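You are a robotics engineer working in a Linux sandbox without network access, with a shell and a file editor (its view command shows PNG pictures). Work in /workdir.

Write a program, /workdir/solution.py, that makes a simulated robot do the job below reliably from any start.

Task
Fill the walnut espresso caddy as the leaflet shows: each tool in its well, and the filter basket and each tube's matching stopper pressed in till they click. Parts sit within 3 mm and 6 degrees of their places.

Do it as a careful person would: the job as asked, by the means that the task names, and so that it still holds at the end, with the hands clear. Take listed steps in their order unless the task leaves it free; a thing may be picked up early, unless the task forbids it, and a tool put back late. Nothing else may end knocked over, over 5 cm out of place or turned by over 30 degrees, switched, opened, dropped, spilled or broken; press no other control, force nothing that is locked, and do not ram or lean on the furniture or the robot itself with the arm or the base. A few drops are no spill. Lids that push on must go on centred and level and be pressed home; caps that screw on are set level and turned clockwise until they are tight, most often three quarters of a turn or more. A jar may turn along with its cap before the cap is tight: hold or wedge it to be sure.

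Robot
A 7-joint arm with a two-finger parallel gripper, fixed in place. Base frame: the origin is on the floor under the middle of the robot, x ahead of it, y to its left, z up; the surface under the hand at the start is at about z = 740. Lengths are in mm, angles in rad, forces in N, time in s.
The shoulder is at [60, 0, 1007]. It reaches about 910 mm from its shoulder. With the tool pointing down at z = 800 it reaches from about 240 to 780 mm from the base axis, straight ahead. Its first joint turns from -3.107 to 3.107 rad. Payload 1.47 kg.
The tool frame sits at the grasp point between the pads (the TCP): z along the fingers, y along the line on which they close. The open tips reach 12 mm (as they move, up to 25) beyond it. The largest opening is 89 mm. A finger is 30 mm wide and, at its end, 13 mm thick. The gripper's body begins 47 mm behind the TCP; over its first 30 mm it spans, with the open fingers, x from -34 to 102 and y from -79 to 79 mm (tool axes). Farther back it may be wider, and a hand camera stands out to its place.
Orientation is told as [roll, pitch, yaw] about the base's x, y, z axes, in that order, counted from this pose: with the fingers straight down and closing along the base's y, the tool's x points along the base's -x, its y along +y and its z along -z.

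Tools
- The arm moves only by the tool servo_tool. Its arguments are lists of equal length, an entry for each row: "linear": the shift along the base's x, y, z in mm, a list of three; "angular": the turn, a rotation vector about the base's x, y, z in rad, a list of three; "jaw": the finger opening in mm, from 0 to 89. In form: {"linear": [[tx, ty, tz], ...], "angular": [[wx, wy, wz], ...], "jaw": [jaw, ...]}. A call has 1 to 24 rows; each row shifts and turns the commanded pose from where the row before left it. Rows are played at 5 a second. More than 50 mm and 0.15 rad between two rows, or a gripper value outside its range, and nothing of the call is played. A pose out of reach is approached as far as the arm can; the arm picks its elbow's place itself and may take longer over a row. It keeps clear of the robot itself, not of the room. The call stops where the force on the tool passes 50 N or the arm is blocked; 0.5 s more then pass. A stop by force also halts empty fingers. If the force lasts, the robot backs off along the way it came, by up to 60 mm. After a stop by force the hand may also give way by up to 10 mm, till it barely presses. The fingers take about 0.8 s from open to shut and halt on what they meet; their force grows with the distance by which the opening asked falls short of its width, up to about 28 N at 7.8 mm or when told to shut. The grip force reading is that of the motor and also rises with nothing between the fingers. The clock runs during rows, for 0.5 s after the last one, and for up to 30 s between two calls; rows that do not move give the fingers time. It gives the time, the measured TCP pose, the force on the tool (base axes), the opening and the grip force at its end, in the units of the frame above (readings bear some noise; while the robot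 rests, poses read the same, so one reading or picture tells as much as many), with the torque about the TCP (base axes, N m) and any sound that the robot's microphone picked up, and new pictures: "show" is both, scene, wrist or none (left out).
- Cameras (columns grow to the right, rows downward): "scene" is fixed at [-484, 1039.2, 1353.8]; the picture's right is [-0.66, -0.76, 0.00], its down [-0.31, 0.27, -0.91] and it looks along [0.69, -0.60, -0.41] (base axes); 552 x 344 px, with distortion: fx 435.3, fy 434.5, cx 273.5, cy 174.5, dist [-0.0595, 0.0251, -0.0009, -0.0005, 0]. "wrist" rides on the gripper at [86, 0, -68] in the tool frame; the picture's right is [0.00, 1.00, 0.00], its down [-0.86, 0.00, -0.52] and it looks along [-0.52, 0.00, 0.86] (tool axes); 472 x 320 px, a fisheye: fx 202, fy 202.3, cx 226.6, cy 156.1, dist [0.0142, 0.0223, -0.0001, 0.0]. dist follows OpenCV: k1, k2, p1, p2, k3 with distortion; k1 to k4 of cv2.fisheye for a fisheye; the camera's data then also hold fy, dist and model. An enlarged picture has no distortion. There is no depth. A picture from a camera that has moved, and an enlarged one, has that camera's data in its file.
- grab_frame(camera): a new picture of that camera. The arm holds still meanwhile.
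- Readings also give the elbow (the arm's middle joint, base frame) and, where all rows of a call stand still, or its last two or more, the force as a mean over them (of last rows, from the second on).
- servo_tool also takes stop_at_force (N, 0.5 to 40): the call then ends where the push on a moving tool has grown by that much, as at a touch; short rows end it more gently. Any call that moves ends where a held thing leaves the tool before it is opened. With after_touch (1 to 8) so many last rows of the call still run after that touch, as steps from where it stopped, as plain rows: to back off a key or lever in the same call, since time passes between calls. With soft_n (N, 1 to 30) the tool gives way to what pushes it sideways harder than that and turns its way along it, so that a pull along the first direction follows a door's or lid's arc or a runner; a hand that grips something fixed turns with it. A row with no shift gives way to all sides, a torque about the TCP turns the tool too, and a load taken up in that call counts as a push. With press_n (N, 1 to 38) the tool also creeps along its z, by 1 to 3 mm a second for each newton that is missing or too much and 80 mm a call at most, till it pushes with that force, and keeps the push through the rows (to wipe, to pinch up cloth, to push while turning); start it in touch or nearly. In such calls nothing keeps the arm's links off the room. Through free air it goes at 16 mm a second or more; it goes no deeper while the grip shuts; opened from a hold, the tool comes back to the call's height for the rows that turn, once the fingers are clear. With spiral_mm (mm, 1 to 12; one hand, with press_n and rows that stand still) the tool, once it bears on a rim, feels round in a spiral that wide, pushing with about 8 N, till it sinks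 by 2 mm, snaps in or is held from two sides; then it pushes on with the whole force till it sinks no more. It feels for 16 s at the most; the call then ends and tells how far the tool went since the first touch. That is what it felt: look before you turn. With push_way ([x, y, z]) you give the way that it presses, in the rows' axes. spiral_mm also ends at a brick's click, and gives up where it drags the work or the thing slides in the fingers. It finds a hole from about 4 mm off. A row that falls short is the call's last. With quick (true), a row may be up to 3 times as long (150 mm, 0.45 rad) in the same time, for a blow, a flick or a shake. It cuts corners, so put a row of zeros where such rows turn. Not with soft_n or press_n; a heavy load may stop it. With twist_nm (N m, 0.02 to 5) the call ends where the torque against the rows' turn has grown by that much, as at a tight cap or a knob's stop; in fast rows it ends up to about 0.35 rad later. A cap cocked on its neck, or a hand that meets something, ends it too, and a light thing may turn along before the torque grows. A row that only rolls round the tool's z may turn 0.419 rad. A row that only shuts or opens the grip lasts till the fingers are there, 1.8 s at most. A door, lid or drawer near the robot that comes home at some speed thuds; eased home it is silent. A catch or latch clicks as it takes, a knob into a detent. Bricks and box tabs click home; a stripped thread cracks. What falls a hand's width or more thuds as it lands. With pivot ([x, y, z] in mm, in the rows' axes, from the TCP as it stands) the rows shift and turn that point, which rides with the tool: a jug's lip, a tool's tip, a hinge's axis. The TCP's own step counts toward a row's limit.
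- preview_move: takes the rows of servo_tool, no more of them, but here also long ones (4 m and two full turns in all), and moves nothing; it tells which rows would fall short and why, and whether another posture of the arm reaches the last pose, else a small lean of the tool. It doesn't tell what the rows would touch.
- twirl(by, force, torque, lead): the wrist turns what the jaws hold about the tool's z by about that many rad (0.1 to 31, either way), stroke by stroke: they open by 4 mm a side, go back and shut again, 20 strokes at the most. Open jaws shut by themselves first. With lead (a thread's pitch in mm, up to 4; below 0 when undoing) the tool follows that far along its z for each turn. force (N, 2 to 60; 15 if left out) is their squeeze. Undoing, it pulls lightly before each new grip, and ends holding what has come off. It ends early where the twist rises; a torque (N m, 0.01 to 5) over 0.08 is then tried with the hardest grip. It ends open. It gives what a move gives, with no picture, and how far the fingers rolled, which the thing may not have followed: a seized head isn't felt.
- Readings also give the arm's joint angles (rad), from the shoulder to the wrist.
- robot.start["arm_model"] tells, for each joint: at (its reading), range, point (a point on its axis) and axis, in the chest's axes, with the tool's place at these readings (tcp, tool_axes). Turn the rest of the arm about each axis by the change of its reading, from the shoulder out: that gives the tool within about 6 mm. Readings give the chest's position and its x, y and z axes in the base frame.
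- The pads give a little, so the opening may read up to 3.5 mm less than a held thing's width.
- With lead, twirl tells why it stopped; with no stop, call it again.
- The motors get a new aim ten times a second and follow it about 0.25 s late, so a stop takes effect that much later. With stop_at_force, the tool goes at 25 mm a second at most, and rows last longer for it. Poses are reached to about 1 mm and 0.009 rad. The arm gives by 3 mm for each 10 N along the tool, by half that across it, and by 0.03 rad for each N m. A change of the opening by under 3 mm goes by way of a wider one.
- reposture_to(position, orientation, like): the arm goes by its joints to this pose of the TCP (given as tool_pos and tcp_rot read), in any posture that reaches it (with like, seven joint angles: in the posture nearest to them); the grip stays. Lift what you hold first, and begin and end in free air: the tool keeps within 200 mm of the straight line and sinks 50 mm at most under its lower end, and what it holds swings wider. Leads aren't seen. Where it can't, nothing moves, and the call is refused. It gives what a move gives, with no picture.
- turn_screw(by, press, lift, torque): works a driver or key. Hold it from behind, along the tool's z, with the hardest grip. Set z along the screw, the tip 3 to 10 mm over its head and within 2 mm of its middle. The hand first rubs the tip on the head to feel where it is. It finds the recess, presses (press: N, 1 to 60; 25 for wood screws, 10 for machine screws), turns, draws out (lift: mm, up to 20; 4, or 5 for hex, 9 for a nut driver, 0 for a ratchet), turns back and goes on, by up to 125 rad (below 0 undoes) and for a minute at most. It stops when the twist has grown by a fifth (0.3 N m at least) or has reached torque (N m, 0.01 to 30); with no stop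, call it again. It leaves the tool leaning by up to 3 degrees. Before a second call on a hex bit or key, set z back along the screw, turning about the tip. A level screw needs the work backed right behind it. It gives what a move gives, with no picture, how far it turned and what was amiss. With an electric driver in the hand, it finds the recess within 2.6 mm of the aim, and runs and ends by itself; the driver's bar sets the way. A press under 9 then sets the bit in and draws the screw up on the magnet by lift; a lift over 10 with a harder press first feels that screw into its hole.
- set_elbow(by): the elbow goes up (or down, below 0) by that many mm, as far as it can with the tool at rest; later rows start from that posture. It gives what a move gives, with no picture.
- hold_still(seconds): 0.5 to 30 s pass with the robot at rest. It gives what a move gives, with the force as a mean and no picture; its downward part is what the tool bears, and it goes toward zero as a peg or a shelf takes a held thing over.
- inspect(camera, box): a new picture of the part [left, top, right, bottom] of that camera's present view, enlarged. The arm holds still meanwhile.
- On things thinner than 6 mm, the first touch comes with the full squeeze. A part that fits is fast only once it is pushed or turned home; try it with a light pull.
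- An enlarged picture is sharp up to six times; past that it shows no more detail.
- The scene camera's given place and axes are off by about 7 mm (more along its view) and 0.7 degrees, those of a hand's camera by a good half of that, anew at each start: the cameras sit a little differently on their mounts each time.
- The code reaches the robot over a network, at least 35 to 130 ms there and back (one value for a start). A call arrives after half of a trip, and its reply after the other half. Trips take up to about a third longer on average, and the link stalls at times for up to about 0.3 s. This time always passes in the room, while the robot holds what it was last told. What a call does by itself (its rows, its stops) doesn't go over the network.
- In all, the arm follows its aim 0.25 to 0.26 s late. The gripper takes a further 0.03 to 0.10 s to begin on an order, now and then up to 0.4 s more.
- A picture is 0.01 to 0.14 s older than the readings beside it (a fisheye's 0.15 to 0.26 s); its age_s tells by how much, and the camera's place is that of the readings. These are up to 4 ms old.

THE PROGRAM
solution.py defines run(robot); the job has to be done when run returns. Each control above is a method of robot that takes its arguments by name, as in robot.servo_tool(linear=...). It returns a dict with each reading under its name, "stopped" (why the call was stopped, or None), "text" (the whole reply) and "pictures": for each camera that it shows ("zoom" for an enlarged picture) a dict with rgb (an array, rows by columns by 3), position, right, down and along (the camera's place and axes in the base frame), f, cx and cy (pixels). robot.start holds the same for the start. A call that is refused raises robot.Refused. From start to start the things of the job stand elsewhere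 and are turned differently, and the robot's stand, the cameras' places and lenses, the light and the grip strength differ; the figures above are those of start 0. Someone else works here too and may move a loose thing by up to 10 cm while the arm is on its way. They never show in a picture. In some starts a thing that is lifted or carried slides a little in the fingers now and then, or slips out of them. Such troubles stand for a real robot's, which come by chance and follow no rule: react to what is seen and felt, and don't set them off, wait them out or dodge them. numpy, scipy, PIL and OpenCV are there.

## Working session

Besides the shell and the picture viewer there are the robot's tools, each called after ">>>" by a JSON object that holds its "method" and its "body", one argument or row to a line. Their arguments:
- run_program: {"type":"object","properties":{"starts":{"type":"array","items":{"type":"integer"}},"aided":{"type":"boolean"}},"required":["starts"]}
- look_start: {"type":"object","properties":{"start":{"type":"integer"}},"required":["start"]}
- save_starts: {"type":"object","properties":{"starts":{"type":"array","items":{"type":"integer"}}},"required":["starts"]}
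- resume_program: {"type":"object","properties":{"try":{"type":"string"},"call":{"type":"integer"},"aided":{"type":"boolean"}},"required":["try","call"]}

Start 0 reads:
clock: 0.0
tool_pos: [139.1, 353.8, 1038.6]
tcp_rot: [0.0, 0.0, 0.0]
wrist_force: [0.0, 0.4, -0.2]
moment: [-0.03, 0.03, -0.01]
grip_width: 88.9
finger_force: 0.2
joint angles: [1.36, -0.396, -0.007, 2.224, -0.003, 1.314, -1.789]
elbow: [48.1, -62.7, 1298.1]
chest position: [0.1, 0.1, 1007.0]
chest axes: [[1.0, 0.0002, 0.0], [-0.0002, 1.0, 0.0], [0.0, 0.0, 1.0]]
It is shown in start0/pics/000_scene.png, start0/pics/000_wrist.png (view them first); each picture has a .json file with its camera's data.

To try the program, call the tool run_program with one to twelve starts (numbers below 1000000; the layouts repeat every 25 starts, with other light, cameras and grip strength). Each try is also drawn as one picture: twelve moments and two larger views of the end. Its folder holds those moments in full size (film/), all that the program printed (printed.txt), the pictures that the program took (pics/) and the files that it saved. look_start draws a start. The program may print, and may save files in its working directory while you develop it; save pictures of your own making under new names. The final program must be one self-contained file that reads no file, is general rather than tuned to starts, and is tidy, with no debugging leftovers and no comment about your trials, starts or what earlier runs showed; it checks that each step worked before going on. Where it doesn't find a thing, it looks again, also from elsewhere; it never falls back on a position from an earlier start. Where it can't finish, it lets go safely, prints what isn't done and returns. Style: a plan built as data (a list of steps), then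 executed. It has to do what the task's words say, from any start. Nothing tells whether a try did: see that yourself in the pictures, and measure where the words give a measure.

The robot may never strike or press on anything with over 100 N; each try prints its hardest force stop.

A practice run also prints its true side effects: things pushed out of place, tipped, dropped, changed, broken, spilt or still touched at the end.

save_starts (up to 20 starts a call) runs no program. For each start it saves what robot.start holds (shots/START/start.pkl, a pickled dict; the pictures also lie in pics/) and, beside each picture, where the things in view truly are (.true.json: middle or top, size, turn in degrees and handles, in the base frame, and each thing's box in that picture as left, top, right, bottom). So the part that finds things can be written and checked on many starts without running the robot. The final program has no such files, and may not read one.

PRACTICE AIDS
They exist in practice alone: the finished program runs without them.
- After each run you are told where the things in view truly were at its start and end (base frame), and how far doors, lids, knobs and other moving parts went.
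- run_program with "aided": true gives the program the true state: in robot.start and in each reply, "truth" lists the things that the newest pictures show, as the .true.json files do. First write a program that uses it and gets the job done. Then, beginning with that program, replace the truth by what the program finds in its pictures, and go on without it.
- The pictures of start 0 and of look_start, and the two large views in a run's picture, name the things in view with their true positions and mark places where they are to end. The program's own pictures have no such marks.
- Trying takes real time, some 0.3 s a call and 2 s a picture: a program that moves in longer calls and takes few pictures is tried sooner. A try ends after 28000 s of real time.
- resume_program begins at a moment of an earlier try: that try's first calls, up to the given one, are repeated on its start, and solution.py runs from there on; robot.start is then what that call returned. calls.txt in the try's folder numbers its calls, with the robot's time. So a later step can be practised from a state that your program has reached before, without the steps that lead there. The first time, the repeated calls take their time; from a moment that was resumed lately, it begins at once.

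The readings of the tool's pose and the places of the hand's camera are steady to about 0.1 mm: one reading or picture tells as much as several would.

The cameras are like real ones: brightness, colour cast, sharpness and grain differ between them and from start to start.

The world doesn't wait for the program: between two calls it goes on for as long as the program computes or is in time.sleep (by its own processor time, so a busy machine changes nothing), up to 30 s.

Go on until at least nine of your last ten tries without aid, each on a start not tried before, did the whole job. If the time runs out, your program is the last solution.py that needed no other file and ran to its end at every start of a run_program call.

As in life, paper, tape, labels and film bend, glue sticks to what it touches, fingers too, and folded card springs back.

View /workdir/start0/pics/000_scene.png

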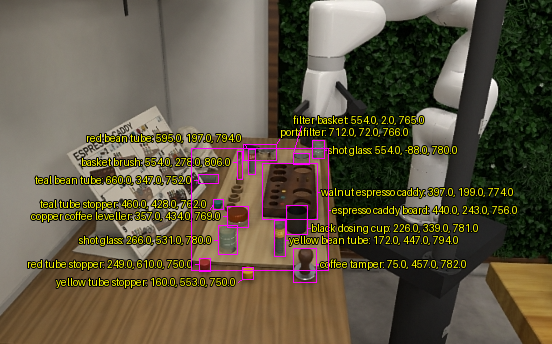

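View /workdir/start0/pics/000_wrist.png

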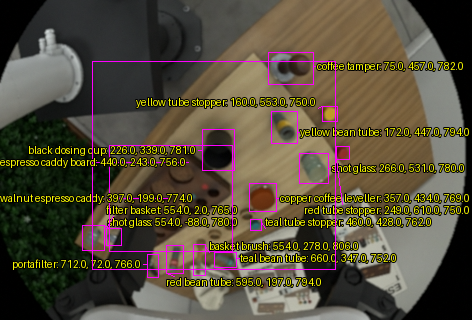

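```bash
cd /workdir; ls -laR . | head -50; cat start0/pics/*.json; nproc; python3 -V; pip list 2>/dev/null
```

```text
.:
total 16
drwxr-xr-x  4 agent agent 4096 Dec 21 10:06 .
drwxr-xr-x 22 root  root  4096 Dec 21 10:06 ..
drwxr-xr-x  2 agent agent 4096 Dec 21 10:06 pics
drwxr-xr-x  3 agent agent 4096 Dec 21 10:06 start0

./pics:
total 8
drwxr-xr-x 2 agent agent 4096 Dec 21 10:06 .
drwxr-xr-x 4 agent agent 4096 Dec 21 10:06 ..

./start0:
total 12
drwxr-xr-x 3 agent agent 4096 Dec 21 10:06 .
drwxr-xr-x 4 agent agent 4096 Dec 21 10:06 ..
drwxr-xr-x 2 agent agent 4096 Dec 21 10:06 pics

./start0/pics:
total 516
drwxr-xr-x 2 agent agent   4096 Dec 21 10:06 .
drwxr-xr-x 3 agent agent   4096 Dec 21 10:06 ..
-rw-r--r-- 1 agent agent    279 Jan  1  1970 000_scene.json
-rw-r--r-- 1 agent agent 288796 Jan  1  1970 000_scene.png
-rw-r--r-- 1 agent agent    265 Jan  1  1970 000_wrist.json
-rw-r--r-- 1 agent agent 219808 Jan  1  1970 000_wrist.png
{"position": [-484.0, 1039.2, 1353.8], "right": [-0.6557, -0.7551, 0.0], "down": [-0.3072, 0.2668, -0.9135], "along": [0.6897, -0.5989, -0.4069], "f": 435.3, "cx": 273.5, "cy": 174.5, "fy": 434.5, "dist": [-0.0595, 0.0251, -0.0009, -0.0005, 0], "model": "radial", "age_s": 0.023}{"position": [53.3, 354.3, 1105.1], "right": [0.0006, 1.0, -0.002], "down": [0.8565, 0.0006, 0.5162], "along": [0.5162, -0.0019, -0.8565], "f": 202.0, "cx": 226.6, "cy": 156.1, "fy": 202.3, "dist": [0.0142, 0.0223, -0.0001, 0.0], "model": "fisheye", "age_s": 0.209}2
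Python 3.13.15
```

>>> {"method": "save_starts", "body": {
  "starts": [0,1,2,3,4,5,6,7,8,9,10,11]
}}

```text
shots/0: start.pkl, pics/000_scene.true.json, pics/000_wrist.true.json
shots/1: start.pkl, pics/000_scene.true.json, pics/000_wrist.true.json
shots/2: start.pkl, pics/000_scene.true.json, pics/000_wrist.true.json
shots/3: start.pkl, pics/000_scene.true.json, pics/000_wrist.true.json
shots/4: start.pkl, pics/000_scene.true.json, pics/000_wrist.true.json
shots/5: start.pkl, pics/000_scene.true.json, pics/000_wrist.true.json
shots/6: start.pkl, pics/000_scene.true.json, pics/000_wrist.true.json
shots/7: start.pkl, pics/000_scene.true.json, pics/000_wrist.true.json
shots/8: start.pkl, pics/000_scene.true.json, pics/000_wrist.true.json
shots/9: start.pkl, pics/000_scene.true.json, pics/000_wrist.true.json
shots/10: start.pkl, pics/000_scene.true.json, pics/000_wrist.true.json
shots/11: start.pkl, pics/000_scene.true.json, pics/000_wrist.true.json
```

>>> {"method": "look_start", "body": {
  "start": 1
}}

```text
clock: 0.0
tool_pos: [461.3, 36.2, 1042.5]
tcp_rot: [0.0, 0.0, 0.0]
wrist_force: [-0.5, -0.1, -0.5]
moment: [-0.03, -0.01, 0.02]
grip_width: 89.0
finger_force: 0.1
joint angles: [0.833, -0.332, -0.641, 2.087, -0.201, 1.328, -2.873]
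elbow: [44.2, -61.7, 1299.4]
chest position: [-0.1, -0.1, 1007.0]
chest axes: [[1.0, 0.0002, 0.0], [-0.0002, 1.0, 0.0], [0.0, 0.0, 1.0]]
pictures: runs/002_start1/pics/000_scene.png, runs/002_start1/pics/000_wrist.png
```

```bash
cd /workdir; ls -R shots/0 runs; cat shots/0/pics/000_scene.true.json; echo; cat shots/0/pics/000_wrist.true.json; python3 -c "
import pickle
d=pickle.load(open('shots/0/start.pkl','rb'))
for k,v in d.items():
    if k=='pictures':
        for c,p in v.items(): print(c,{a:(b if a!='rgb' else b.shape) for a,b in p.items()})
    else: print(k,v)
"; python3 -c "import cv2,scipy,numpy;print(cv2.__version__,scipy.__version__,numpy.__version__)"; python3 -c "import matplotlib"; python3 -c "import torch"; python3 -c "import sklearn"; which gcc g++ cc; free -g
```

```text
runs:
002_start1

runs/002_start1:
pics

runs/002_start1/pics:
000_scene.json
000_scene.png
000_wrist.json
000_wrist.png

shots/0:
pics
start.pkl

shots/0/pics:
000_scene.json
000_scene.png
000_scene.true.json
000_wrist.json
000_wrist.png
000_wrist.true.json
{"time_s": 0.0, "things": [{"name": "yellow bean tube", "centre": [172.0, 447.0, 794.0], "size": [25.0, 25.0, 85.0], "yaw": -52.0, "tilt": 0, "foot_top_z": [752.0, 837.0], "box": [274, 220, 285, 256]}, {"name": "red bean tube", "centre": [595.0, 197.0, 794.0], "size": [25.0, 25.0, 85.0], "yaw": -5.0, "tilt": 0, "foot_top_z": [752.0, 837.0], "box": [248, 149, 255, 174]}, {"name": "teal bean tube", "centre": [660.0, 347.0, 752.0], "size": [25.0, 25.0, 85.0], "yaw": 134.0, "tilt": 90, "foot_top_z": [736.0, 769.0], "box": [198, 174, 218, 183]}, {"name": "basket brush", "centre": [554.0, 278.0, 806.0], "size": [14.0, 14.0, 108.0], "yaw": -45.0, "tilt": 0, "foot_top_z": [752.0, 860.0], "box": [237, 151, 242, 179]}, {"name": "black dosing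 cup", "centre": [226.0, 339.0, 781.0], "size": [53.0, 53.0, 58.0], "yaw": 5.0, "tilt": 0, "foot_top_z": [752.0, 810.0], "box": [286, 205, 307, 234]}, {"name": "shot glass", "centre": [266.0, 531.0, 780.0], "size": [42.0, 42.0, 56.0], "yaw": 178.0, "tilt": 0, "foot_top_z": [752.0, 808.0], "box": [218, 225, 237, 254]}, {"name": "shot glass", "centre": [554.0, -88.0, 780.0], "size": [42.0, 42.0, 56.0], "yaw": 137.0, "tilt": 0, "foot_top_z": [752.0, 808.0], "box": [312, 140, 324, 158]}, {"name": "coffee tamper", "centre": [75.0, 457.0, 782.0], "size": [51.0, 51.0, 74.0], "yaw": 102.0, "tilt": 16, "foot_top_z": [737.0, 827.0], "box": [293, 248, 316, 282]}, {"name": "copper coffee leveller", "centre": [357.0, 434.0, 769.0], "size": [57.0, 57.0, 34.0], "yaw": -33.0, "tilt": 0, "foot_top_z": [752.0, 786.0], "box": [227, 206, 248, 227]}, {"name": "portafilter", "centre": [712.0, 72.0, 766.0], "size": [168.0, 70.0, 34.0], "yaw": -179.0, "tilt": 6, "foot_top_z": [741.0, 791.0], "box": [243, 144, 276, 160]}, {"name": "yellow tube stopper", "centre": [160.0, 553.0, 750.0], "size": [27.0, 27.0, 21.0], "yaw": 159.0, "tilt": 0, "foot_top_z": [740.0, 761.0], "box": [242, 267, 253, 279]}, {"name": "red tube stopper", "centre": [249.0, 610.0, 750.0], "size": [27.0, 27.0, 21.0], "yaw": -23.0, "tilt": 0, "foot_top_z": [740.0, 761.0], "box": [199, 258, 210, 271]}, {"name": "teal tube stopper", "centre": [460.0, 428.0, 762.0], "size": [27.0, 27.0, 21.0], "yaw": 50.0, "tilt": 0, "foot_top_z": [752.0, 773.0], "box": [213, 199, 223, 209]}, {"name": "filter basket", "centre": [554.0, 2.0, 765.0], "size": [59.0, 59.0, 26.0], "yaw": -45.0, "tilt": 0, "foot_top_z": [752.0, 778.0], "box": [293, 153, 309, 164]}, {"name": "walnut espresso caddy", "centre": [397.0, 199.0, 774.0], "size": [324.0, 152.0,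 44.0], "yaw": -45.0, "tilt": 0, "foot_top_z": [752.0, 796.0], "box": [262, 163, 317, 219]}, {"name": "espresso caddy board", "centre": [440.0, 243.0, 756.0], "size": [760.0, 320.0, 32.0], "yaw": -45.0, "tilt": 0, "foot_top_z": [740.0, 772.0], "box": [191, 148, 328, 270]}]}
{"time_s": 0.0, "things": [{"name": "yellow bean tube", "centre": [172.0, 447.0, 794.0], "size": [25.0, 25.0, 85.0], "yaw": -52.0, "tilt": 0, "foot_top_z": [752.0, 837.0], "box": [271, 111, 297, 143]}, {"name": "red bean tube", "centre": [595.0, 197.0, 794.0], "size": [25.0, 25.0, 85.0], "yaw": -5.0, "tilt": 0, "foot_top_z": [752.0, 837.0], "box": [166, 245, 183, 273]}, {"name": "teal bean tube", "centre": [660.0, 347.0, 752.0], "size": [25.0, 25.0, 85.0], "yaw": 134.0, "tilt": 90, "foot_top_z": [736.0, 769.0], "box": [214, 252, 236, 267]}, {"name": "basket brush", "centre": [554.0, 278.0, 806.0], "size": [14.0, 14.0, 108.0], "yaw": -45.0, "tilt": 0, "foot_top_z": [752.0, 860.0], "box": [193, 244, 205, 275]}, {"name": "black dosing cup", "centre": [226.0, 339.0, 781.0], "size": [53.0, 53.0, 58.0], "yaw": 5.0, "tilt": 0, "foot_top_z": [752.0, 810.0], "box": [202, 129, 234, 170]}, {"name": "shot glass", "centre": [266.0, 531.0, 780.0], "size": [42.0, 42.0, 56.0], "yaw": 178.0, "tilt": 0, "foot_top_z": [752.0, 808.0], "box": [299, 151, 328, 183]}, {"name": "shot glass", "centre": [554.0, -88.0, 780.0], "size": [42.0, 42.0, 56.0], "yaw": 137.0, "tilt": 0, "foot_top_z": [752.0, 808.0], "box": [82, 225, 104, 250]}, {"name": "coffee tamper", "centre": [75.0, 457.0, 782.0], "size": [51.0, 51.0, 74.0], "yaw": 102.0, "tilt": 16, "foot_top_z": [737.0, 827.0], "box": [268, 52, 313, 84]}, {"name": "copper coffee leveller", "centre": [357.0, 434.0, 769.0], "size": [57.0, 57.0, 34.0], "yaw": -33.0, "tilt": 0, "foot_top_z":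 [752.0, 786.0], "box": [249, 183, 276, 211]}, {"name": "portafilter", "centre": [712.0, 72.0, 766.0], "size": [168.0, 70.0, 34.0], "yaw": -179.0, "tilt": 6, "foot_top_z": [741.0, 791.0], "box": [147, 254, 158, 277]}, {"name": "yellow tube stopper", "centre": [160.0, 553.0, 750.0], "size": [27.0, 27.0, 21.0], "yaw": 159.0, "tilt": 0, "foot_top_z": [740.0, 761.0], "box": [322, 106, 337, 121]}, {"name": "red tube stopper", "centre": [249.0, 610.0, 750.0], "size": [27.0, 27.0, 21.0], "yaw": -23.0, "tilt": 0, "foot_top_z": [740.0, 761.0], "box": [336, 146, 349, 159]}, {"name": "teal tube stopper", "centre": [460.0, 428.0, 762.0], "size": [27.0, 27.0, 21.0], "yaw": 50.0, "tilt": 0, "foot_top_z": [752.0, 773.0], "box": [250, 219, 261, 230]}, {"name": "filter basket", "centre": [554.0, 2.0, 765.0], "size": [59.0, 59.0, 26.0], "yaw": -45.0, "tilt": 0, "foot_top_z": [752.0, 778.0], "box": [106, 228, 121, 245]}, {"name": "walnut espresso caddy", "centre": [397.0, 199.0, 774.0], "size": [324.0, 152.0, 44.0], "yaw": -45.0, "tilt": 0, "foot_top_z": [752.0, 796.0], "box": [109, 145, 232, 251]}, {"name": "espresso caddy board", "centre": [440.0, 243.0, 756.0], "size": [760.0, 320.0, 32.0], "yaw": -45.0, "tilt": 0, "foot_top_z": [740.0, 772.0], "box": [92, 61, 335, 269]}]}stopped None
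text clock: 0.0
tool_pos: [139.1, 353.8, 1038.6]
tcp_rot: [0.0, 0.0, 0.0]
wrist_force: [0.0, 0.4, -0.2]
moment: [-0.03, 0.03, -0.01]
grip_width: 88.9
finger_force: 0.2
joint angles: [1.36, -0.396, -0.007, 2.224, -0.003, 1.314, -1.789]
elbow: [48.1, -62.7, 1298.1]
chest position: [0.1, 0.1, 1007.0]
chest axes: [[1.0, 0.0002, 0.0], [-0.0002, 1.0, 0.0], [0.0, 0.0, 1.0]]
clock 0.0
tool_pos [139.1, 353.8, 1038.6]
tcp_rot [0.0, 0.0, 0.0]
wrist_force [0.0, 0.4, -0.2]
moment [-0.03, 0.03, -0.01]
grip_width 88.9
finger_force 0.2
joint angles [1.36, -0.396, -0.007, 2.224, -0.003, 1.314, -1.789]
elbow [48.1, -62.7, 1298.1]
chest position [0.1, 0.1, 1007.0]
chest axes [[1.0, 0.0002, 0.0], [-0.0002, 1.0, 0.0], [0.0, 0.0, 1.0]]
scene {'position': array([-484. , 1039.2, 1353.8]), 'right': array([-0.6557, -0.7551,  0.    ]), 'down': array([-0.3072,  0.2668, -0.9135]), 'along': array([ 0.6897, -0.5989, -0.4069]), 'f': 435.3, 'cx': 273.5, 'cy': 174.5, 'fy': 434.5, 'dist': array([-0.0595,  0.0251, -0.0009, -0.0005,  0.    ]), 'model': 'radial', 'age_s': 0.023, 'rgb': (344, 552, 3)}
wrist {'position': array([  53.3,  354.3, 1105.1]), 'right': array([ 6.e-04,  1.e+00, -2.e-03]), 'down': array([8.565e-01, 6.000e-04, 5.162e-01]), 'along': array([ 0.5162, -0.0019, -0.8565]), 'f': 202.0, 'cx': 226.6, 'cy': 156.1, 'fy': 202.3, 'dist': array([ 0.0142,  0.0223, -0.0001,  0.    ]), 'model': 'fisheye', 'age_s': 0.209, 'rgb': (320, 472, 3)}
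arm_model {'at': [1.35874, -0.39567, -0.00716, 2.22355, -0.00297, 1.31371, -1.78896], 'range': [[-3.05433, 3.05433], [-2.02458, 2.05949], [-3.05433, 3.05433], [-0.05236, 3.15905], [-3.05433, 3.05433], [-1.65806, 3.10669], [-3.05433, 3.05433]], 'point': [[60.0, 0.0, 0.0], [60.0, 0.0, 0.0], [36.2, -110.4, 270.4], [46.8, -63.1, 290.6], [122.9, 279.5, 278.5], [122.9, 279.5, 278.5], [139.3, 353.7, 181.5]], 'axis': [[0.0, 0.0, 1.0], [-0.9776, 0.2104, 0.0], [-0.0811, -0.3768, 0.9227], [-0.9762, 0.2168, 0.0027], [0.209, 0.9443, -0.2543], [-0.9764, 0.2161, -0.0001], [0.0001, 0.0, -1.0]], 'slides': [False, False, False, False, False, False, False], 'tcp': [139.3, 353.7, 31.7], 'tool_axes': [[-1.0, -0.0002, -0.0001], [-0.0002, 1.0, 0.0], [0.0001, 0.0, -1.0]]}
4.12.0 1.16.1 2.3.5
               total        used        free      shared  buff/cache   available
Mem:               3           0           3           0           0           3
Swap:              0           0           0Traceback (most recent call last):
  File "<string>", line 1, in <module>
    import matplotlib
ModuleNotFoundError: No module named 'matplotlib'
Traceback (most recent call last):
  File "<string>", line 1, in <module>
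    import torch
ModuleNotFoundError: No module named 'torch'
Traceback (most recent call last):
  File "<string>", line 1, in <module>
    import sklearn
ModuleNotFoundError: No module named 'sklearn'
which: no gcc in (/usr/local/sbin:/usr/local/bin:/usr/sbin:/usr/bin:/sbin:/bin)
which: no g++ in (/usr/local/sbin:/usr/local/bin:/usr/sbin:/usr/bin:/sbin:/bin)
which: no cc in (/usr/local/sbin:/usr/local/bin:/usr/sbin:/usr/bin:/sbin:/bin)
```

View /workdir/runs/002_start1/pics/000_scene.png

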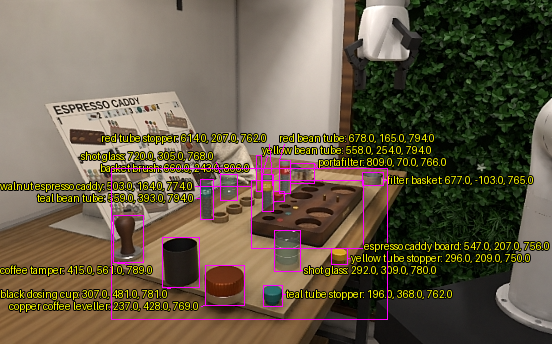

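View /workdir/runs/002_start1/pics/000_wrist.png

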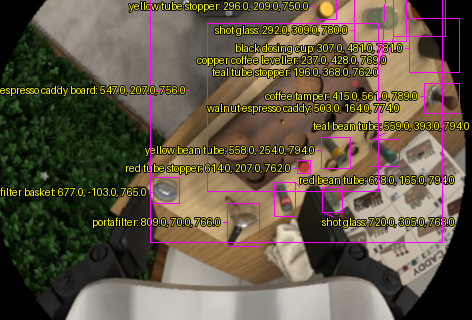

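>>> {"method": "save_starts", "body": {
  "starts": [12,13,14,15,16,17,18,19,20,21,22,23,24]
}}

```text
shots/12: start.pkl, pics/000_scene.true.json, pics/000_wrist.true.json
shots/13: start.pkl, pics/000_scene.true.json, pics/000_wrist.true.json
shots/14: start.pkl, pics/000_scene.true.json, pics/000_wrist.true.json
shots/15: start.pkl, pics/000_scene.true.json, pics/000_wrist.true.json
shots/16: start.pkl, pics/000_scene.true.json, pics/000_wrist.true.json
shots/17: start.pkl, pics/000_scene.true.json, pics/000_wrist.true.json
shots/18: start.pkl, pics/000_scene.true.json, pics/000_wrist.true.json
shots/19: start.pkl, pics/000_scene.true.json, pics/000_wrist.true.json
shots/20: start.pkl, pics/000_scene.true.json, pics/000_wrist.true.json
shots/21: start.pkl, pics/000_scene.true.json, pics/000_wrist.true.json
shots/22: start.pkl, pics/000_scene.true.json, pics/000_wrist.true.json
shots/23: start.pkl, pics/000_scene.true.json, pics/000_wrist.true.json
shots/24: start.pkl, pics/000_scene.true.json, pics/000_wrist.true.json
```

```bash
cd /workdir; mkdir -p v; cat > mont.py <<'E'
import sys,pickle,numpy as np,cv2
for cam in ['scene','wrist']:
    ims=[]
    for s in range(12):
        d=pickle.load(open(f'shots/{s}/start.pkl','rb'))
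        im=d['pictures'][cam]['rgb'][:,:,::-1].copy()
        print(s,cam,im.shape,d['pictures'][cam]['position'],d['pictures'][cam]['f'],d['tool_pos'],d['tcp_rot'])
        cv2.putText(im,str(s),(5,20),0,0.7,(0,255,255),2)
        ims.append(im)
    cv2.imwrite(f'v/m_{cam}.png',np.vstack([np.hstack(ims[i:i+3]) for i in range(0,12,3)]))
E
python3 mont.py
```

```text
0 scene (344, 552, 3) [-484.  1039.2 1353.8] 435.3 [139.1, 353.8, 1038.6] [0.0, 0.0, 0.0]
1 scene (344, 552, 3) [-277.3  531.5 1076. ] 408.0 [461.3, 36.2, 1042.5] [0.0, 0.0, 0.0]
2 scene (344, 552, 3) [-373.8  418.8 1143.1] 416.2 [455.2, 84.0, 1014.5] [0.0, 0.0, 0.0]
3 scene (344, 552, 3) [-343.4  495.4 1081.6] 432.4 [477.1, 41.7, 1017.0] [0.0, 0.0, 0.0]
4 scene (344, 552, 3) [-257.6  679.3 1088. ] 420.6 [420.1, -194.1, 1091.7] [0.0, 0.0, 0.0]
5 scene (344, 552, 3) [  79.6  525.6 1185.7] 414.5 [423.9, -185.6, 1038.3] [0.0, 0.0, 0.0]
6 scene (344, 552, 3) [-375.5  784.6 1183.4] 427.5 [525.4, -12.8, 1043.6] [0.0, 0.0, 0.0]
7 scene (344, 552, 3) [-241.4  692.  1292.5] 362.6 [390.5, -33.7, 1091.4] [0.0, 0.0, 0.0]
8 scene (344, 552, 3) [-418.7  472.  1279. ] 411.0 [390.9, 275.6, 1056.1] [0.0, 0.0, 0.0]
9 scene (344, 552, 3) [-678.6  789.1 1241.9] 435.3 [306.4, 375.0, 1067.9] [0.0, 0.0, 0.0]
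10 scene (344, 552, 3) [-1098.7   544.6  1217.1] 435.3 [157.9, 367.6, 1080.6] [0.0, 0.0, 0.0]
11 scene (344, 552, 3) [-372.4  684.  1227.1] 415.9 [410.2, 214.2, 1049.4] [0.0, 0.0, 0.0]
0 wrist (320, 472, 3) [  53.3  354.3 1105.1] 202.0 [139.1, 353.8, 1038.6] [0.0, 0.0, 0.0]
1 wrist (320, 472, 3) [ 374.5   35.4 1109.3] 202.0 [461.3, 36.2, 1042.5] [0.0, 0.0, 0.0]
2 wrist (320, 472, 3) [ 369.2   84.4 1080.9] 202.0 [455.2, 84.0, 1014.5] [0.0, 0.0, 0.0]
3 wrist (320, 472, 3) [ 389.8   42.5 1083.6] 202.0 [477.1, 41.7, 1017.0] [0.0, 0.0, 0.0]
4 wrist (320, 472, 3) [ 332.6 -193.9 1157.9] 202.0 [420.1, -194.1, 1091.7] [0.0, 0.0, 0.0]
5 wrist (320, 472, 3) [ 336.7 -186.  1105. ] 202.0 [423.9, -185.6, 1038.3] [0.0, 0.0, 0.0]
6 wrist (320, 472, 3) [ 439.8  -12.3 1110.3] 202.0 [525.4, -12.8, 1043.6] [0.0, 0.0, 0.0]
7 wrist (320, 472, 3) [ 303.2  -32.9 1157.8] 202.0 [390.5, -33.7, 1091.4] [0.0, 0.0, 0.0]
8 wrist (320, 472, 3) [ 305.2  275.7 1122.7] 202.0 [390.9, 275.6, 1056.1] [0.0, 0.0, 0.0]
9 wrist (320, 472, 3) [ 219.3  375.8 1134.4] 202.0 [306.4, 375.0, 1067.9] [0.0, 0.0, 0.0]
10 wrist (320, 472, 3) [  70.7  367.6 1147.6] 202.0 [157.9, 367.6, 1080.6] [0.0, 0.0, 0.0]
11 wrist (320, 472, 3) [ 322.9  213.7 1116.3] 202.0 [410.2, 214.2, 1049.4] [0.0, 0.0, 0.0]
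```

View /workdir/v/m_scene.png

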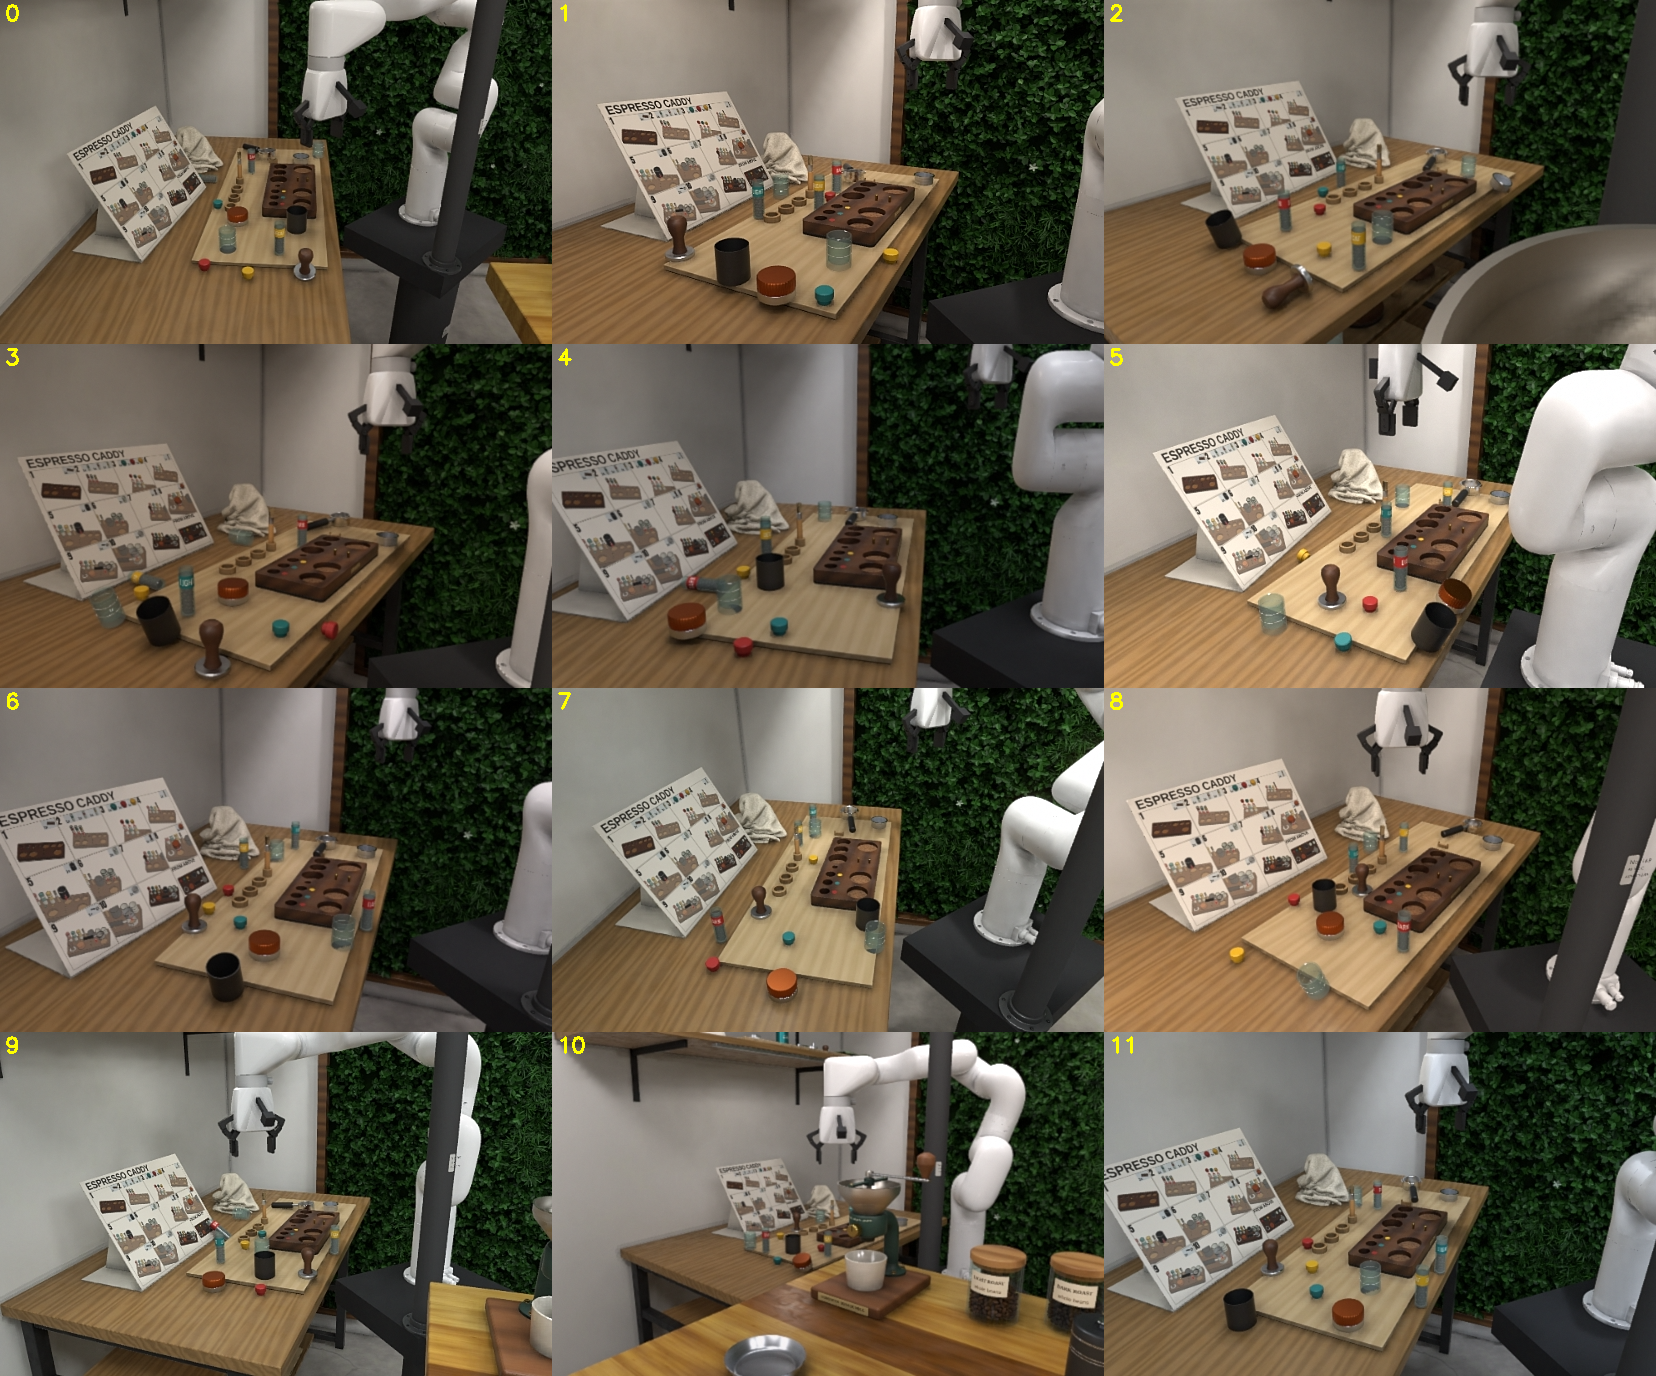

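View /workdir/v/m_wrist.png

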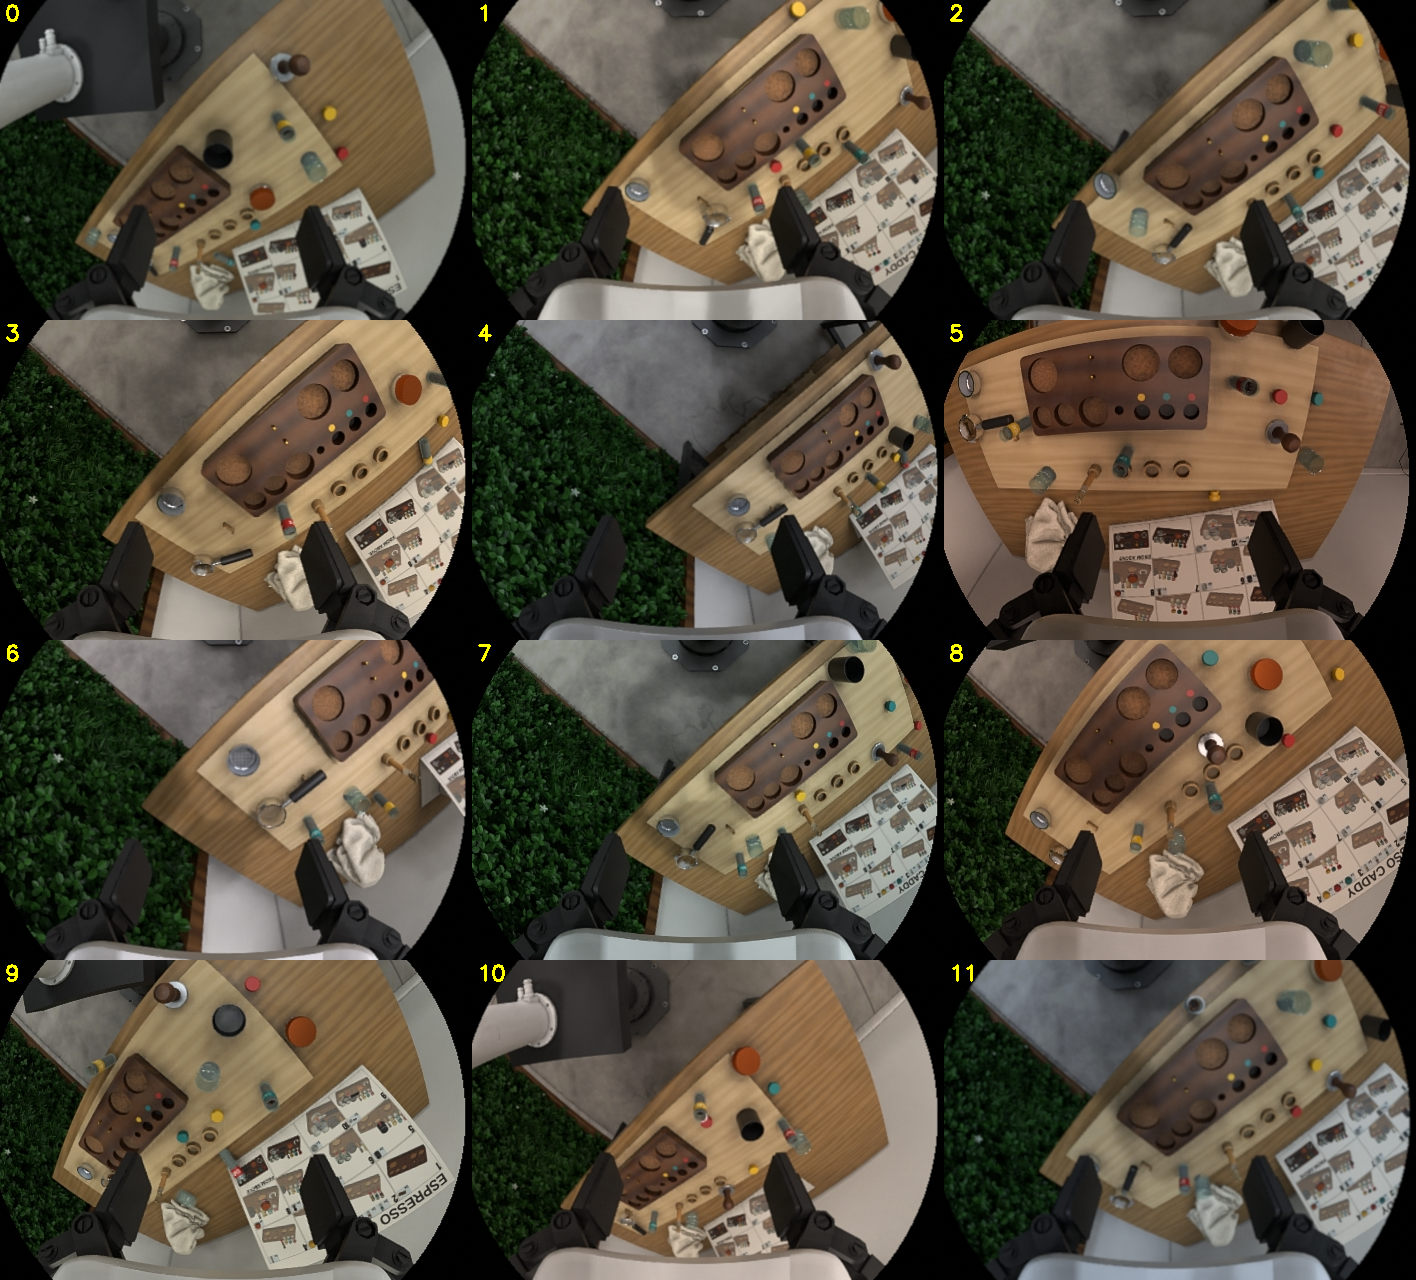

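```bash
cd /workdir; cat > tr.py <<'E'
import json,numpy as np
for s in range(25):
    T={}
    for cam in ['scene','wrist']:
        for t in json.load(open(f'shots/{s}/pics/000_{cam}.true.json'))['things']:
            T[(t['name'],tuple(t['centre']))]=t
    print('---',s,len(T))
    for k,t in sorted(T.items()):
        print('  ',t['name'][:22].ljust(22),[int(x) for x in t['centre']],[int(x) for x in t['size']],int(t['yaw']),t['tilt'],'r=%d'%np.hypot(t['centre'][0]-60,t['centre'][1]), {a:b for a,b in t.items() if a not in('name','centre','size','yaw','tilt','box','foot_top_z')} or '')
E
python3 tr.py > tr.txt; head -190 tr.txt
```

```text
--- 0 16
   basket brush           [554, 278, 806] [14, 14, 108] -45 0 r=566 
   black dosing cup       [226, 339, 781] [53, 53, 58] 5 0 r=377 
   coffee tamper          [75, 457, 782] [51, 51, 74] 102 16 r=457 
   copper coffee leveller [357, 434, 769] [57, 57, 34] -33 0 r=525 
   espresso caddy board   [440, 243, 756] [760, 320, 32] -45 0 r=451 
   filter basket          [554, 2, 765] [59, 59, 26] -45 0 r=494 
   portafilter            [712, 72, 766] [168, 70, 34] -179 6 r=655 
   red bean tube          [595, 197, 794] [25, 25, 85] -5 0 r=570 
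   red tube stopper       [249, 610, 750] [27, 27, 21] -23 0 r=638 
   shot glass             [266, 531, 780] [42, 42, 56] 178 0 r=569 
   shot glass             [554, -88, 780] [42, 42, 56] 137 0 r=501 
   teal bean tube         [660, 347, 752] [25, 25, 85] 134 90 r=693 
   teal tube stopper      [460, 428, 762] [27, 27, 21] 50 0 r=585 
   walnut espresso caddy  [397, 199, 774] [324, 152, 44] -45 0 r=391 
   yellow bean tube       [172, 447, 794] [25, 25, 85] -52 0 r=460 
   yellow tube stopper    [160, 553, 750] [27, 27, 21] 159 0 r=561 
--- 1 16
   basket brush           [660, 243, 806] [14, 14, 108] -45 0 r=647 
   black dosing cup       [307, 481, 781] [53, 53, 58] -104 0 r=540 
   coffee tamper          [415, 561, 789] [51, 51, 74] -138 0 r=663 
   copper coffee leveller [237, 428, 769] [57, 57, 34] -122 0 r=463 
   espresso caddy board   [547, 207, 756] [760, 320, 32] -45 0 r=529 
   filter basket          [677, -103, 765] [59, 59, 26] 161 0 r=625 
   portafilter            [809, 70, 766] [168, 70, 34] 166 6 r=752 
   red bean tube          [678, 165, 794] [25, 25, 85] 34 0 r=639 
   red tube stopper       [614, 207, 762] [27, 27, 21] 68 0 r=591 
   shot glass             [292, 309, 780] [42, 42, 56] -157 0 r=386 
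   shot glass             [720, 305, 768] [42, 42, 56] 17 0 r=727 
   teal bean tube         [559, 393, 794] [25, 25, 85] 167 0 r=635 
   teal tube stopper      [196, 368, 762] [27, 27, 21] -147 0 r=392 
   walnut espresso caddy  [503, 164, 774] [324, 152, 44] -45 0 r=472 
   yellow bean tube       [558, 254, 794] [25, 25, 85] -39 0 r=559 
   yellow tube stopper    [296, 209, 750] [27, 27, 21] 172 0 r=315 
--- 2 16
   basket brush           [695, 278, 806] [14, 14, 108] -45 0 r=693 
   black dosing cup       [390, 623, 775] [53, 53, 58] 84 17 r=705 
   coffee tamper          [193, 488, 760] [51, 51, 74] -138 99 r=505 
   copper coffee leveller [299, 542, 757] [57, 57, 34] -50 0 r=592 
   espresso caddy board   [582, 243, 756] [760, 320, 32] -45 0 r=575 
   filter basket          [629, -44, 762] [59, 59, 26] -30 25 r=570 
   portafilter            [834, 92, 766] [168, 70, 34] -28 6 r=779 
   red bean tube          [426, 506, 794] [25, 25, 85] -78 0 r=624 
   red tube stopper       [498, 437, 762] [27, 27, 21] 128 0 r=618 
   shot glass             [357, 313, 780] [42, 42, 56] -25 0 r=431 
   shot glass             [727, 14, 780] [42, 42, 56] 165 0 r=667 
   teal bean tube         [691, 382, 782] [25, 25, 85] -139 0 r=737 
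   teal tube stopper      [607, 430, 762] [27, 27, 21] -155 0 r=695 
   walnut espresso caddy  [538, 199, 774] [324, 152, 44] -45 0 r=517 
   yellow bean tube       [259, 367, 794] [25, 25, 85] -53 0 r=417 
   yellow tube stopper    [311, 427, 762] [27, 27, 21] 29 0 r=495 
--- 3 16
   basket brush           [660, 243, 806] [14, 14, 108] -45 0 r=647 
   black dosing cup       [285, 510, 776] [53, 53, 58] 55 20 r=557 
   coffee tamper          [190, 439, 777] [51, 51, 74] 109 0 r=457 
   copper coffee leveller [388, 380, 769] [57, 57, 34] 49 0 r=501 
   espresso caddy board   [547, 207, 756] [760, 320, 32] -45 0 r=529 
   filter basket          [639, -66, 765] [59, 59, 26] 59 0 r=582 
   portafilter            [835, 30, 766] [168, 70, 34] -70 6 r=775 
   red bean tube          [664, 161, 794] [25, 25, 85] -51 0 r=625 
   red tube stopper       [238, 249, 753] [27, 27, 21] -44 90 r=306 
   shot glass             [358, 594, 773] [42, 42, 56] 65 18 r=664 
   shot glass             [763, 300, 761] [42, 42, 56] 133 90 r=764 
   teal bean tube         [348, 464, 794] [25, 25, 85] -174 0 r=546 
   teal tube stopper      [242, 328, 762] [27, 27, 21] 173 0 r=375 
   walnut espresso caddy  [503, 164, 774] [324, 152, 44] -45 0 r=472 
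   yellow bean tube       [521, 539, 752] [25, 25, 85] -45 90 r=709 
   yellow tube stopper    [432, 544, 762] [27, 27, 21] 29 0 r=659 
--- 4 14
   basket brush           [624, 207, 806] [14, 14, 108] -45 0 r=600 
   black dosing cup       [441, 368, 781] [53, 53, 58] 46 0 r=529 
   coffee tamper          [263, 219, 789] [51, 51, 74] -117 0 r=298 
   copper coffee leveller [354, 547, 769] [57, 57, 34] -36 0 r=621 
   filter basket          [653, -93, 765] [59, 59, 26] -68 0 r=600 
   portafilter            [718, -20, 769] [168, 70, 34] -45 0 r=658 
   red bean tube          [515, 477, 752] [25, 25, 85] 136 90 r=659 
   red tube stopper       [264, 491, 750] [27, 27, 21] -65 0 r=531 
   shot glass             [386, 468, 780] [42, 42, 56] -140 0 r=570 
   shot glass             [795, 33, 780] [42, 42, 56] 62 0 r=735 
   teal bean tube         [671, 276, 782] [25, 25, 85] -160 0 r=670 
   teal tube stopper      [272, 430, 762] [27, 27, 21] -177 0 r=479 
   yellow bean tube       [577, 317, 794] [25, 25, 85] 19 0 r=606 
   yellow tube stopper    [505, 399, 762] [27, 27, 21] 143 0 r=597 
--- 5 16
   basket brush           [538, -345, 806] [14, 14, 108] -90 0 r=589 
   black dosing cup       [256, 29, 776] [53, 53, 58] 113 22 r=198 
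   coffee tamper          [452, 20, 789] [51, 51, 74] 140 0 r=392 
   copper coffee leveller [261, -83, 766] [57, 57, 34] -91 21 r=217 
   espresso caddy board   [433, -290, 756] [760, 320, 32] -90 0 r=472 
   filter basket          [310, -622, 765] [59, 59, 26] -61 0 r=670 
   portafilter            [409, -603, 766] [168, 70, 34] -90 6 r=696 
   red bean tube          [365, -79, 794] [25, 25, 85] -178 0 r=315 
   red tube stopper       [381, 7, 762] [27, 27, 21] 126 0 r=321 
   shot glass             [505, 115, 768] [42, 42, 56] -131 0 r=459 
   shot glass             [548, -468, 780] [42, 42, 56] -135 0 r=676 
   teal bean tube         [495, -270, 794] [25, 25, 85] -164 0 r=511 
   teal tube stopper      [375, 101, 752] [27, 27, 21] 170 9 r=330 
   walnut espresso caddy  [371, -290, 774] [324, 152, 44] -90 0 r=425 
   yellow bean tube       [420, -478, 794] [25, 25, 85] 85 0 r=598 
   yellow tube stopper    [604, -93, 753] [27, 27, 21] 99 71 r=551 
--- 6 16
   basket brush           [554, 349, 806] [14, 14, 108] -45 0 r=604 
   black dosing cup       [156, 608, 774] [53, 53, 58] -159 15 r=615 
   coffee tamper          [365, 598, 789] [51, 51, 74] -168 0 r=671 
   copper coffee leveller [223, 509, 769] [57, 57, 34] 126 0 r=534 
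   espresso caddy board   [440, 313, 756] [760, 320, 32] -45 0 r=492 
   filter basket          [567, 20, 765] [59, 59, 26] 92 0 r=507 
   portafilter            [647, 121, 769] [168, 70, 34] -45 0 r=599 
   red bean tube          [233, 273, 782] [25, 25, 85] 14 0 r=323 
   red tube stopper       [484, 482, 762] [27, 27, 21] 158 0 r=641 
   shot glass             [185, 366, 780] [42, 42, 56] -40 0 r=386 
   shot glass             [646, 276, 780] [42, 42, 56] -76 0 r=647 
   teal bean tube         [715, 179, 794] [25, 25, 85] 43 0 r=679 
   teal tube stopper      [329, 513, 762] [27, 27, 21] 94 0 r=579 
   walnut espresso caddy  [397, 270, 774] [324, 152, 44] -45 0 r=431 
   yellow bean tube       [658, 371, 782] [25, 25, 85] -55 0 r=703 
   yellow tube stopper    [414, 552, 762] [27, 27, 21] 9 0 r=655 
--- 7 16
   basket brush           [589, 243, 806] [14, 14, 108] -45 0 r=582 
   black dosing cup       [237, 261, 781] [53, 53, 58] 30 0 r=315 
   coffee tamper          [411, 445, 789] [51, 51, 74] 35 0 r=566 
   copper coffee leveller [185, 506, 757] [57, 57, 34] -6 0 r=521 
   espresso caddy board   [476, 207, 756] [760, 320, 32] -45 0 r=464 
   filter basket          [629, -112, 765] [59, 59, 26] 49 0 r=579 
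   portafilter            [706, -43, 766] [168, 70, 34] -32 6 r=647 
   red bean tube          [387, 554, 782] [25, 25, 85] 136 0 r=643 
   red tube stopper       [313, 597, 752] [27, 27, 21] 22 9 r=648 
   shot glass             [171, 294, 780] [42, 42, 56] 146 0 r=314 
   shot glass             [692, 116, 780] [42, 42, 56] -31 0 r=642 
   teal bean tube         [753, 86, 794] [25, 25, 85] 153 0 r=698 
   teal tube stopper      [285, 438, 762] [27, 27, 21] -81 0 r=492 
   walnut espresso caddy  [432, 164, 774] [324, 152, 44] -45 0 r=406 
   yellow bean tube       [661, 196, 794] [25, 25, 85] 27 0 r=632 
   yellow tube stopper    [542, 216, 762] [27, 27, 21] 102 0 r=528 
--- 8 16
   basket brush           [554, 278, 806] [14, 14, 108] -45 0 r=566 
   black dosing cup       [367, 446, 781] [53, 53, 58] 54 0 r=541 
   coffee tamper          [413, 354, 789] [51, 51, 74] 28 0 r=499 
   copper coffee leveller [269, 442, 769] [57, 57, 34] -135 0 r=488 
   espresso caddy board   [440, 243, 756] [760, 320, 32] -45 0 r=451 
   filter basket          [590, -60, 765] [59, 59, 26] 12 0 r=533 
   portafilter            [717, -12, 758] [168, 70, 34] -64 0 r=657 
   red bean tube          [190, 308, 794] [25, 25, 85] 154 0 r=334 
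   red tube stopper       [389, 515, 762] [27, 27, 21] -81 0 r=611 
   shot glass             [111, 484, 773] [42, 42, 56] 78 20 r=486 
   shot glass             [651, 294, 768] [42, 42, 56] -126 0 r=660 
   teal bean tube         [506, 361, 794] [25, 25, 85] 61 0 r=573 
   teal tube stopper      [252, 342, 762] [27, 27, 21] 53 0 r=392 
   walnut espresso caddy  [397, 199, 774] [324, 152, 44] -45 0 r=391 
   yellow bean tube       [612, 204, 794] [25, 25, 85] -121 0 r=588 
   yellow tube stopper    [230, 626, 750] [27, 27, 21] 114 0 r=648 
--- 9 16
   basket brush           [624, 207, 806] [14, 14, 108] -45 0 r=600 
   black dosing cup       [246, 376, 781] [53, 53, 58] 71 0 r=419 
   coffee tamper          [198, 279, 789] [51, 51, 74] 26 0 r=311 
   copper coffee leveller [262, 508, 757] [57, 57, 34] 63 0 r=546 
   espresso caddy leaflet [533, 590, 873] [420, 193, 265] -46 0 r=756 
   filter basket          [650, -78, 765] [59, 59, 26] -128 0 r=595 
   portafilter            [717, 48, 766] [168, 70, 34] -136 6 r=658 
   red bean tube          [575, 387, 774] [25, 25, 85] -144 54 r=644 
   red tube stopper       [182, 417, 750] [27, 27, 21] -172 0 r=434 
   shot glass             [348, 339, 780] [42, 42, 56] -129 0 r=444 
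   shot glass             [741, 247, 761] [42, 42, 56] -43 90 r=724 
   teal bean tube         [379, 450, 794] [25, 25, 85] -118 0 r=551 
   teal tube stopper      [497, 272, 762] [27, 27, 21] 142 0 r=514 
   walnut espresso caddy  [468, 128, 774] [324, 152, 44] -45 0 r=427 
   yellow bean tube       [313, 122, 782] [25, 25, 85] -49 0 r=280 
   yellow tube stopper    [440, 353, 762] [27, 27, 21] -14 0 r=518 
--- 10 14
   basket brush           [660, 313, 806] [14, 14, 108] -45 0 r=676 
   black dosing cup       [315, 489, 781] [53, 53, 58] -145 0 r=551 
   coffee tamper          [578, 464, 789] [51, 51, 74] 47 0 r=695 
   copper coffee leveller [176, 466, 765] [57, 57, 34] -77 19 r=480 
   filter basket          [636, 24, 765] [59, 59, 26] 56 0 r=576 
   portafilter            [806, 123, 766] [168, 70, 34] -162 6 r=756 
   red bean tube          [327, 580, 794] [25, 25, 85] -141 0 r=638 
   red tube stopper       [318, 393, 762] [27, 27, 21] -143 0 r=470 
   shot glass             [371, 634, 780] [42, 42, 56] 82 0 r=706 
   shot glass             [739, 354, 768] [42, 42, 56] 17 0 r=765 
   teal bean tube         [715, 220, 794] [25, 25, 85] 144 0 r=690 
   teal tube stopper      [237, 542, 750] [27, 27, 21] 22 0 r=570 
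   yellow bean tube       [262, 378, 794] [25, 25, 85] -28 0 r=428 
   yellow tube stopper    [477, 530, 762] [27, 27, 21] -78 0 r=674 
--- 11 16
   basket brush           [624, 349, 806] [14, 14, 108] -45 0 r=663 
   black dosing cup       [297, 677, 769] [53, 53, 58] -73 0 r=717 
   coffee tamper          [443, 596, 789] [51, 51, 74] 174 0 r=708 
   copper coffee leveller [211, 500, 769] [57, 57, 34] 0 0 r=522 
   espresso caddy board   [511, 313, 756] [760, 320, 32] -45 0 r=548 
   filter basket          [678, 6, 765] [59, 59, 26] -55 0 r=618 
```

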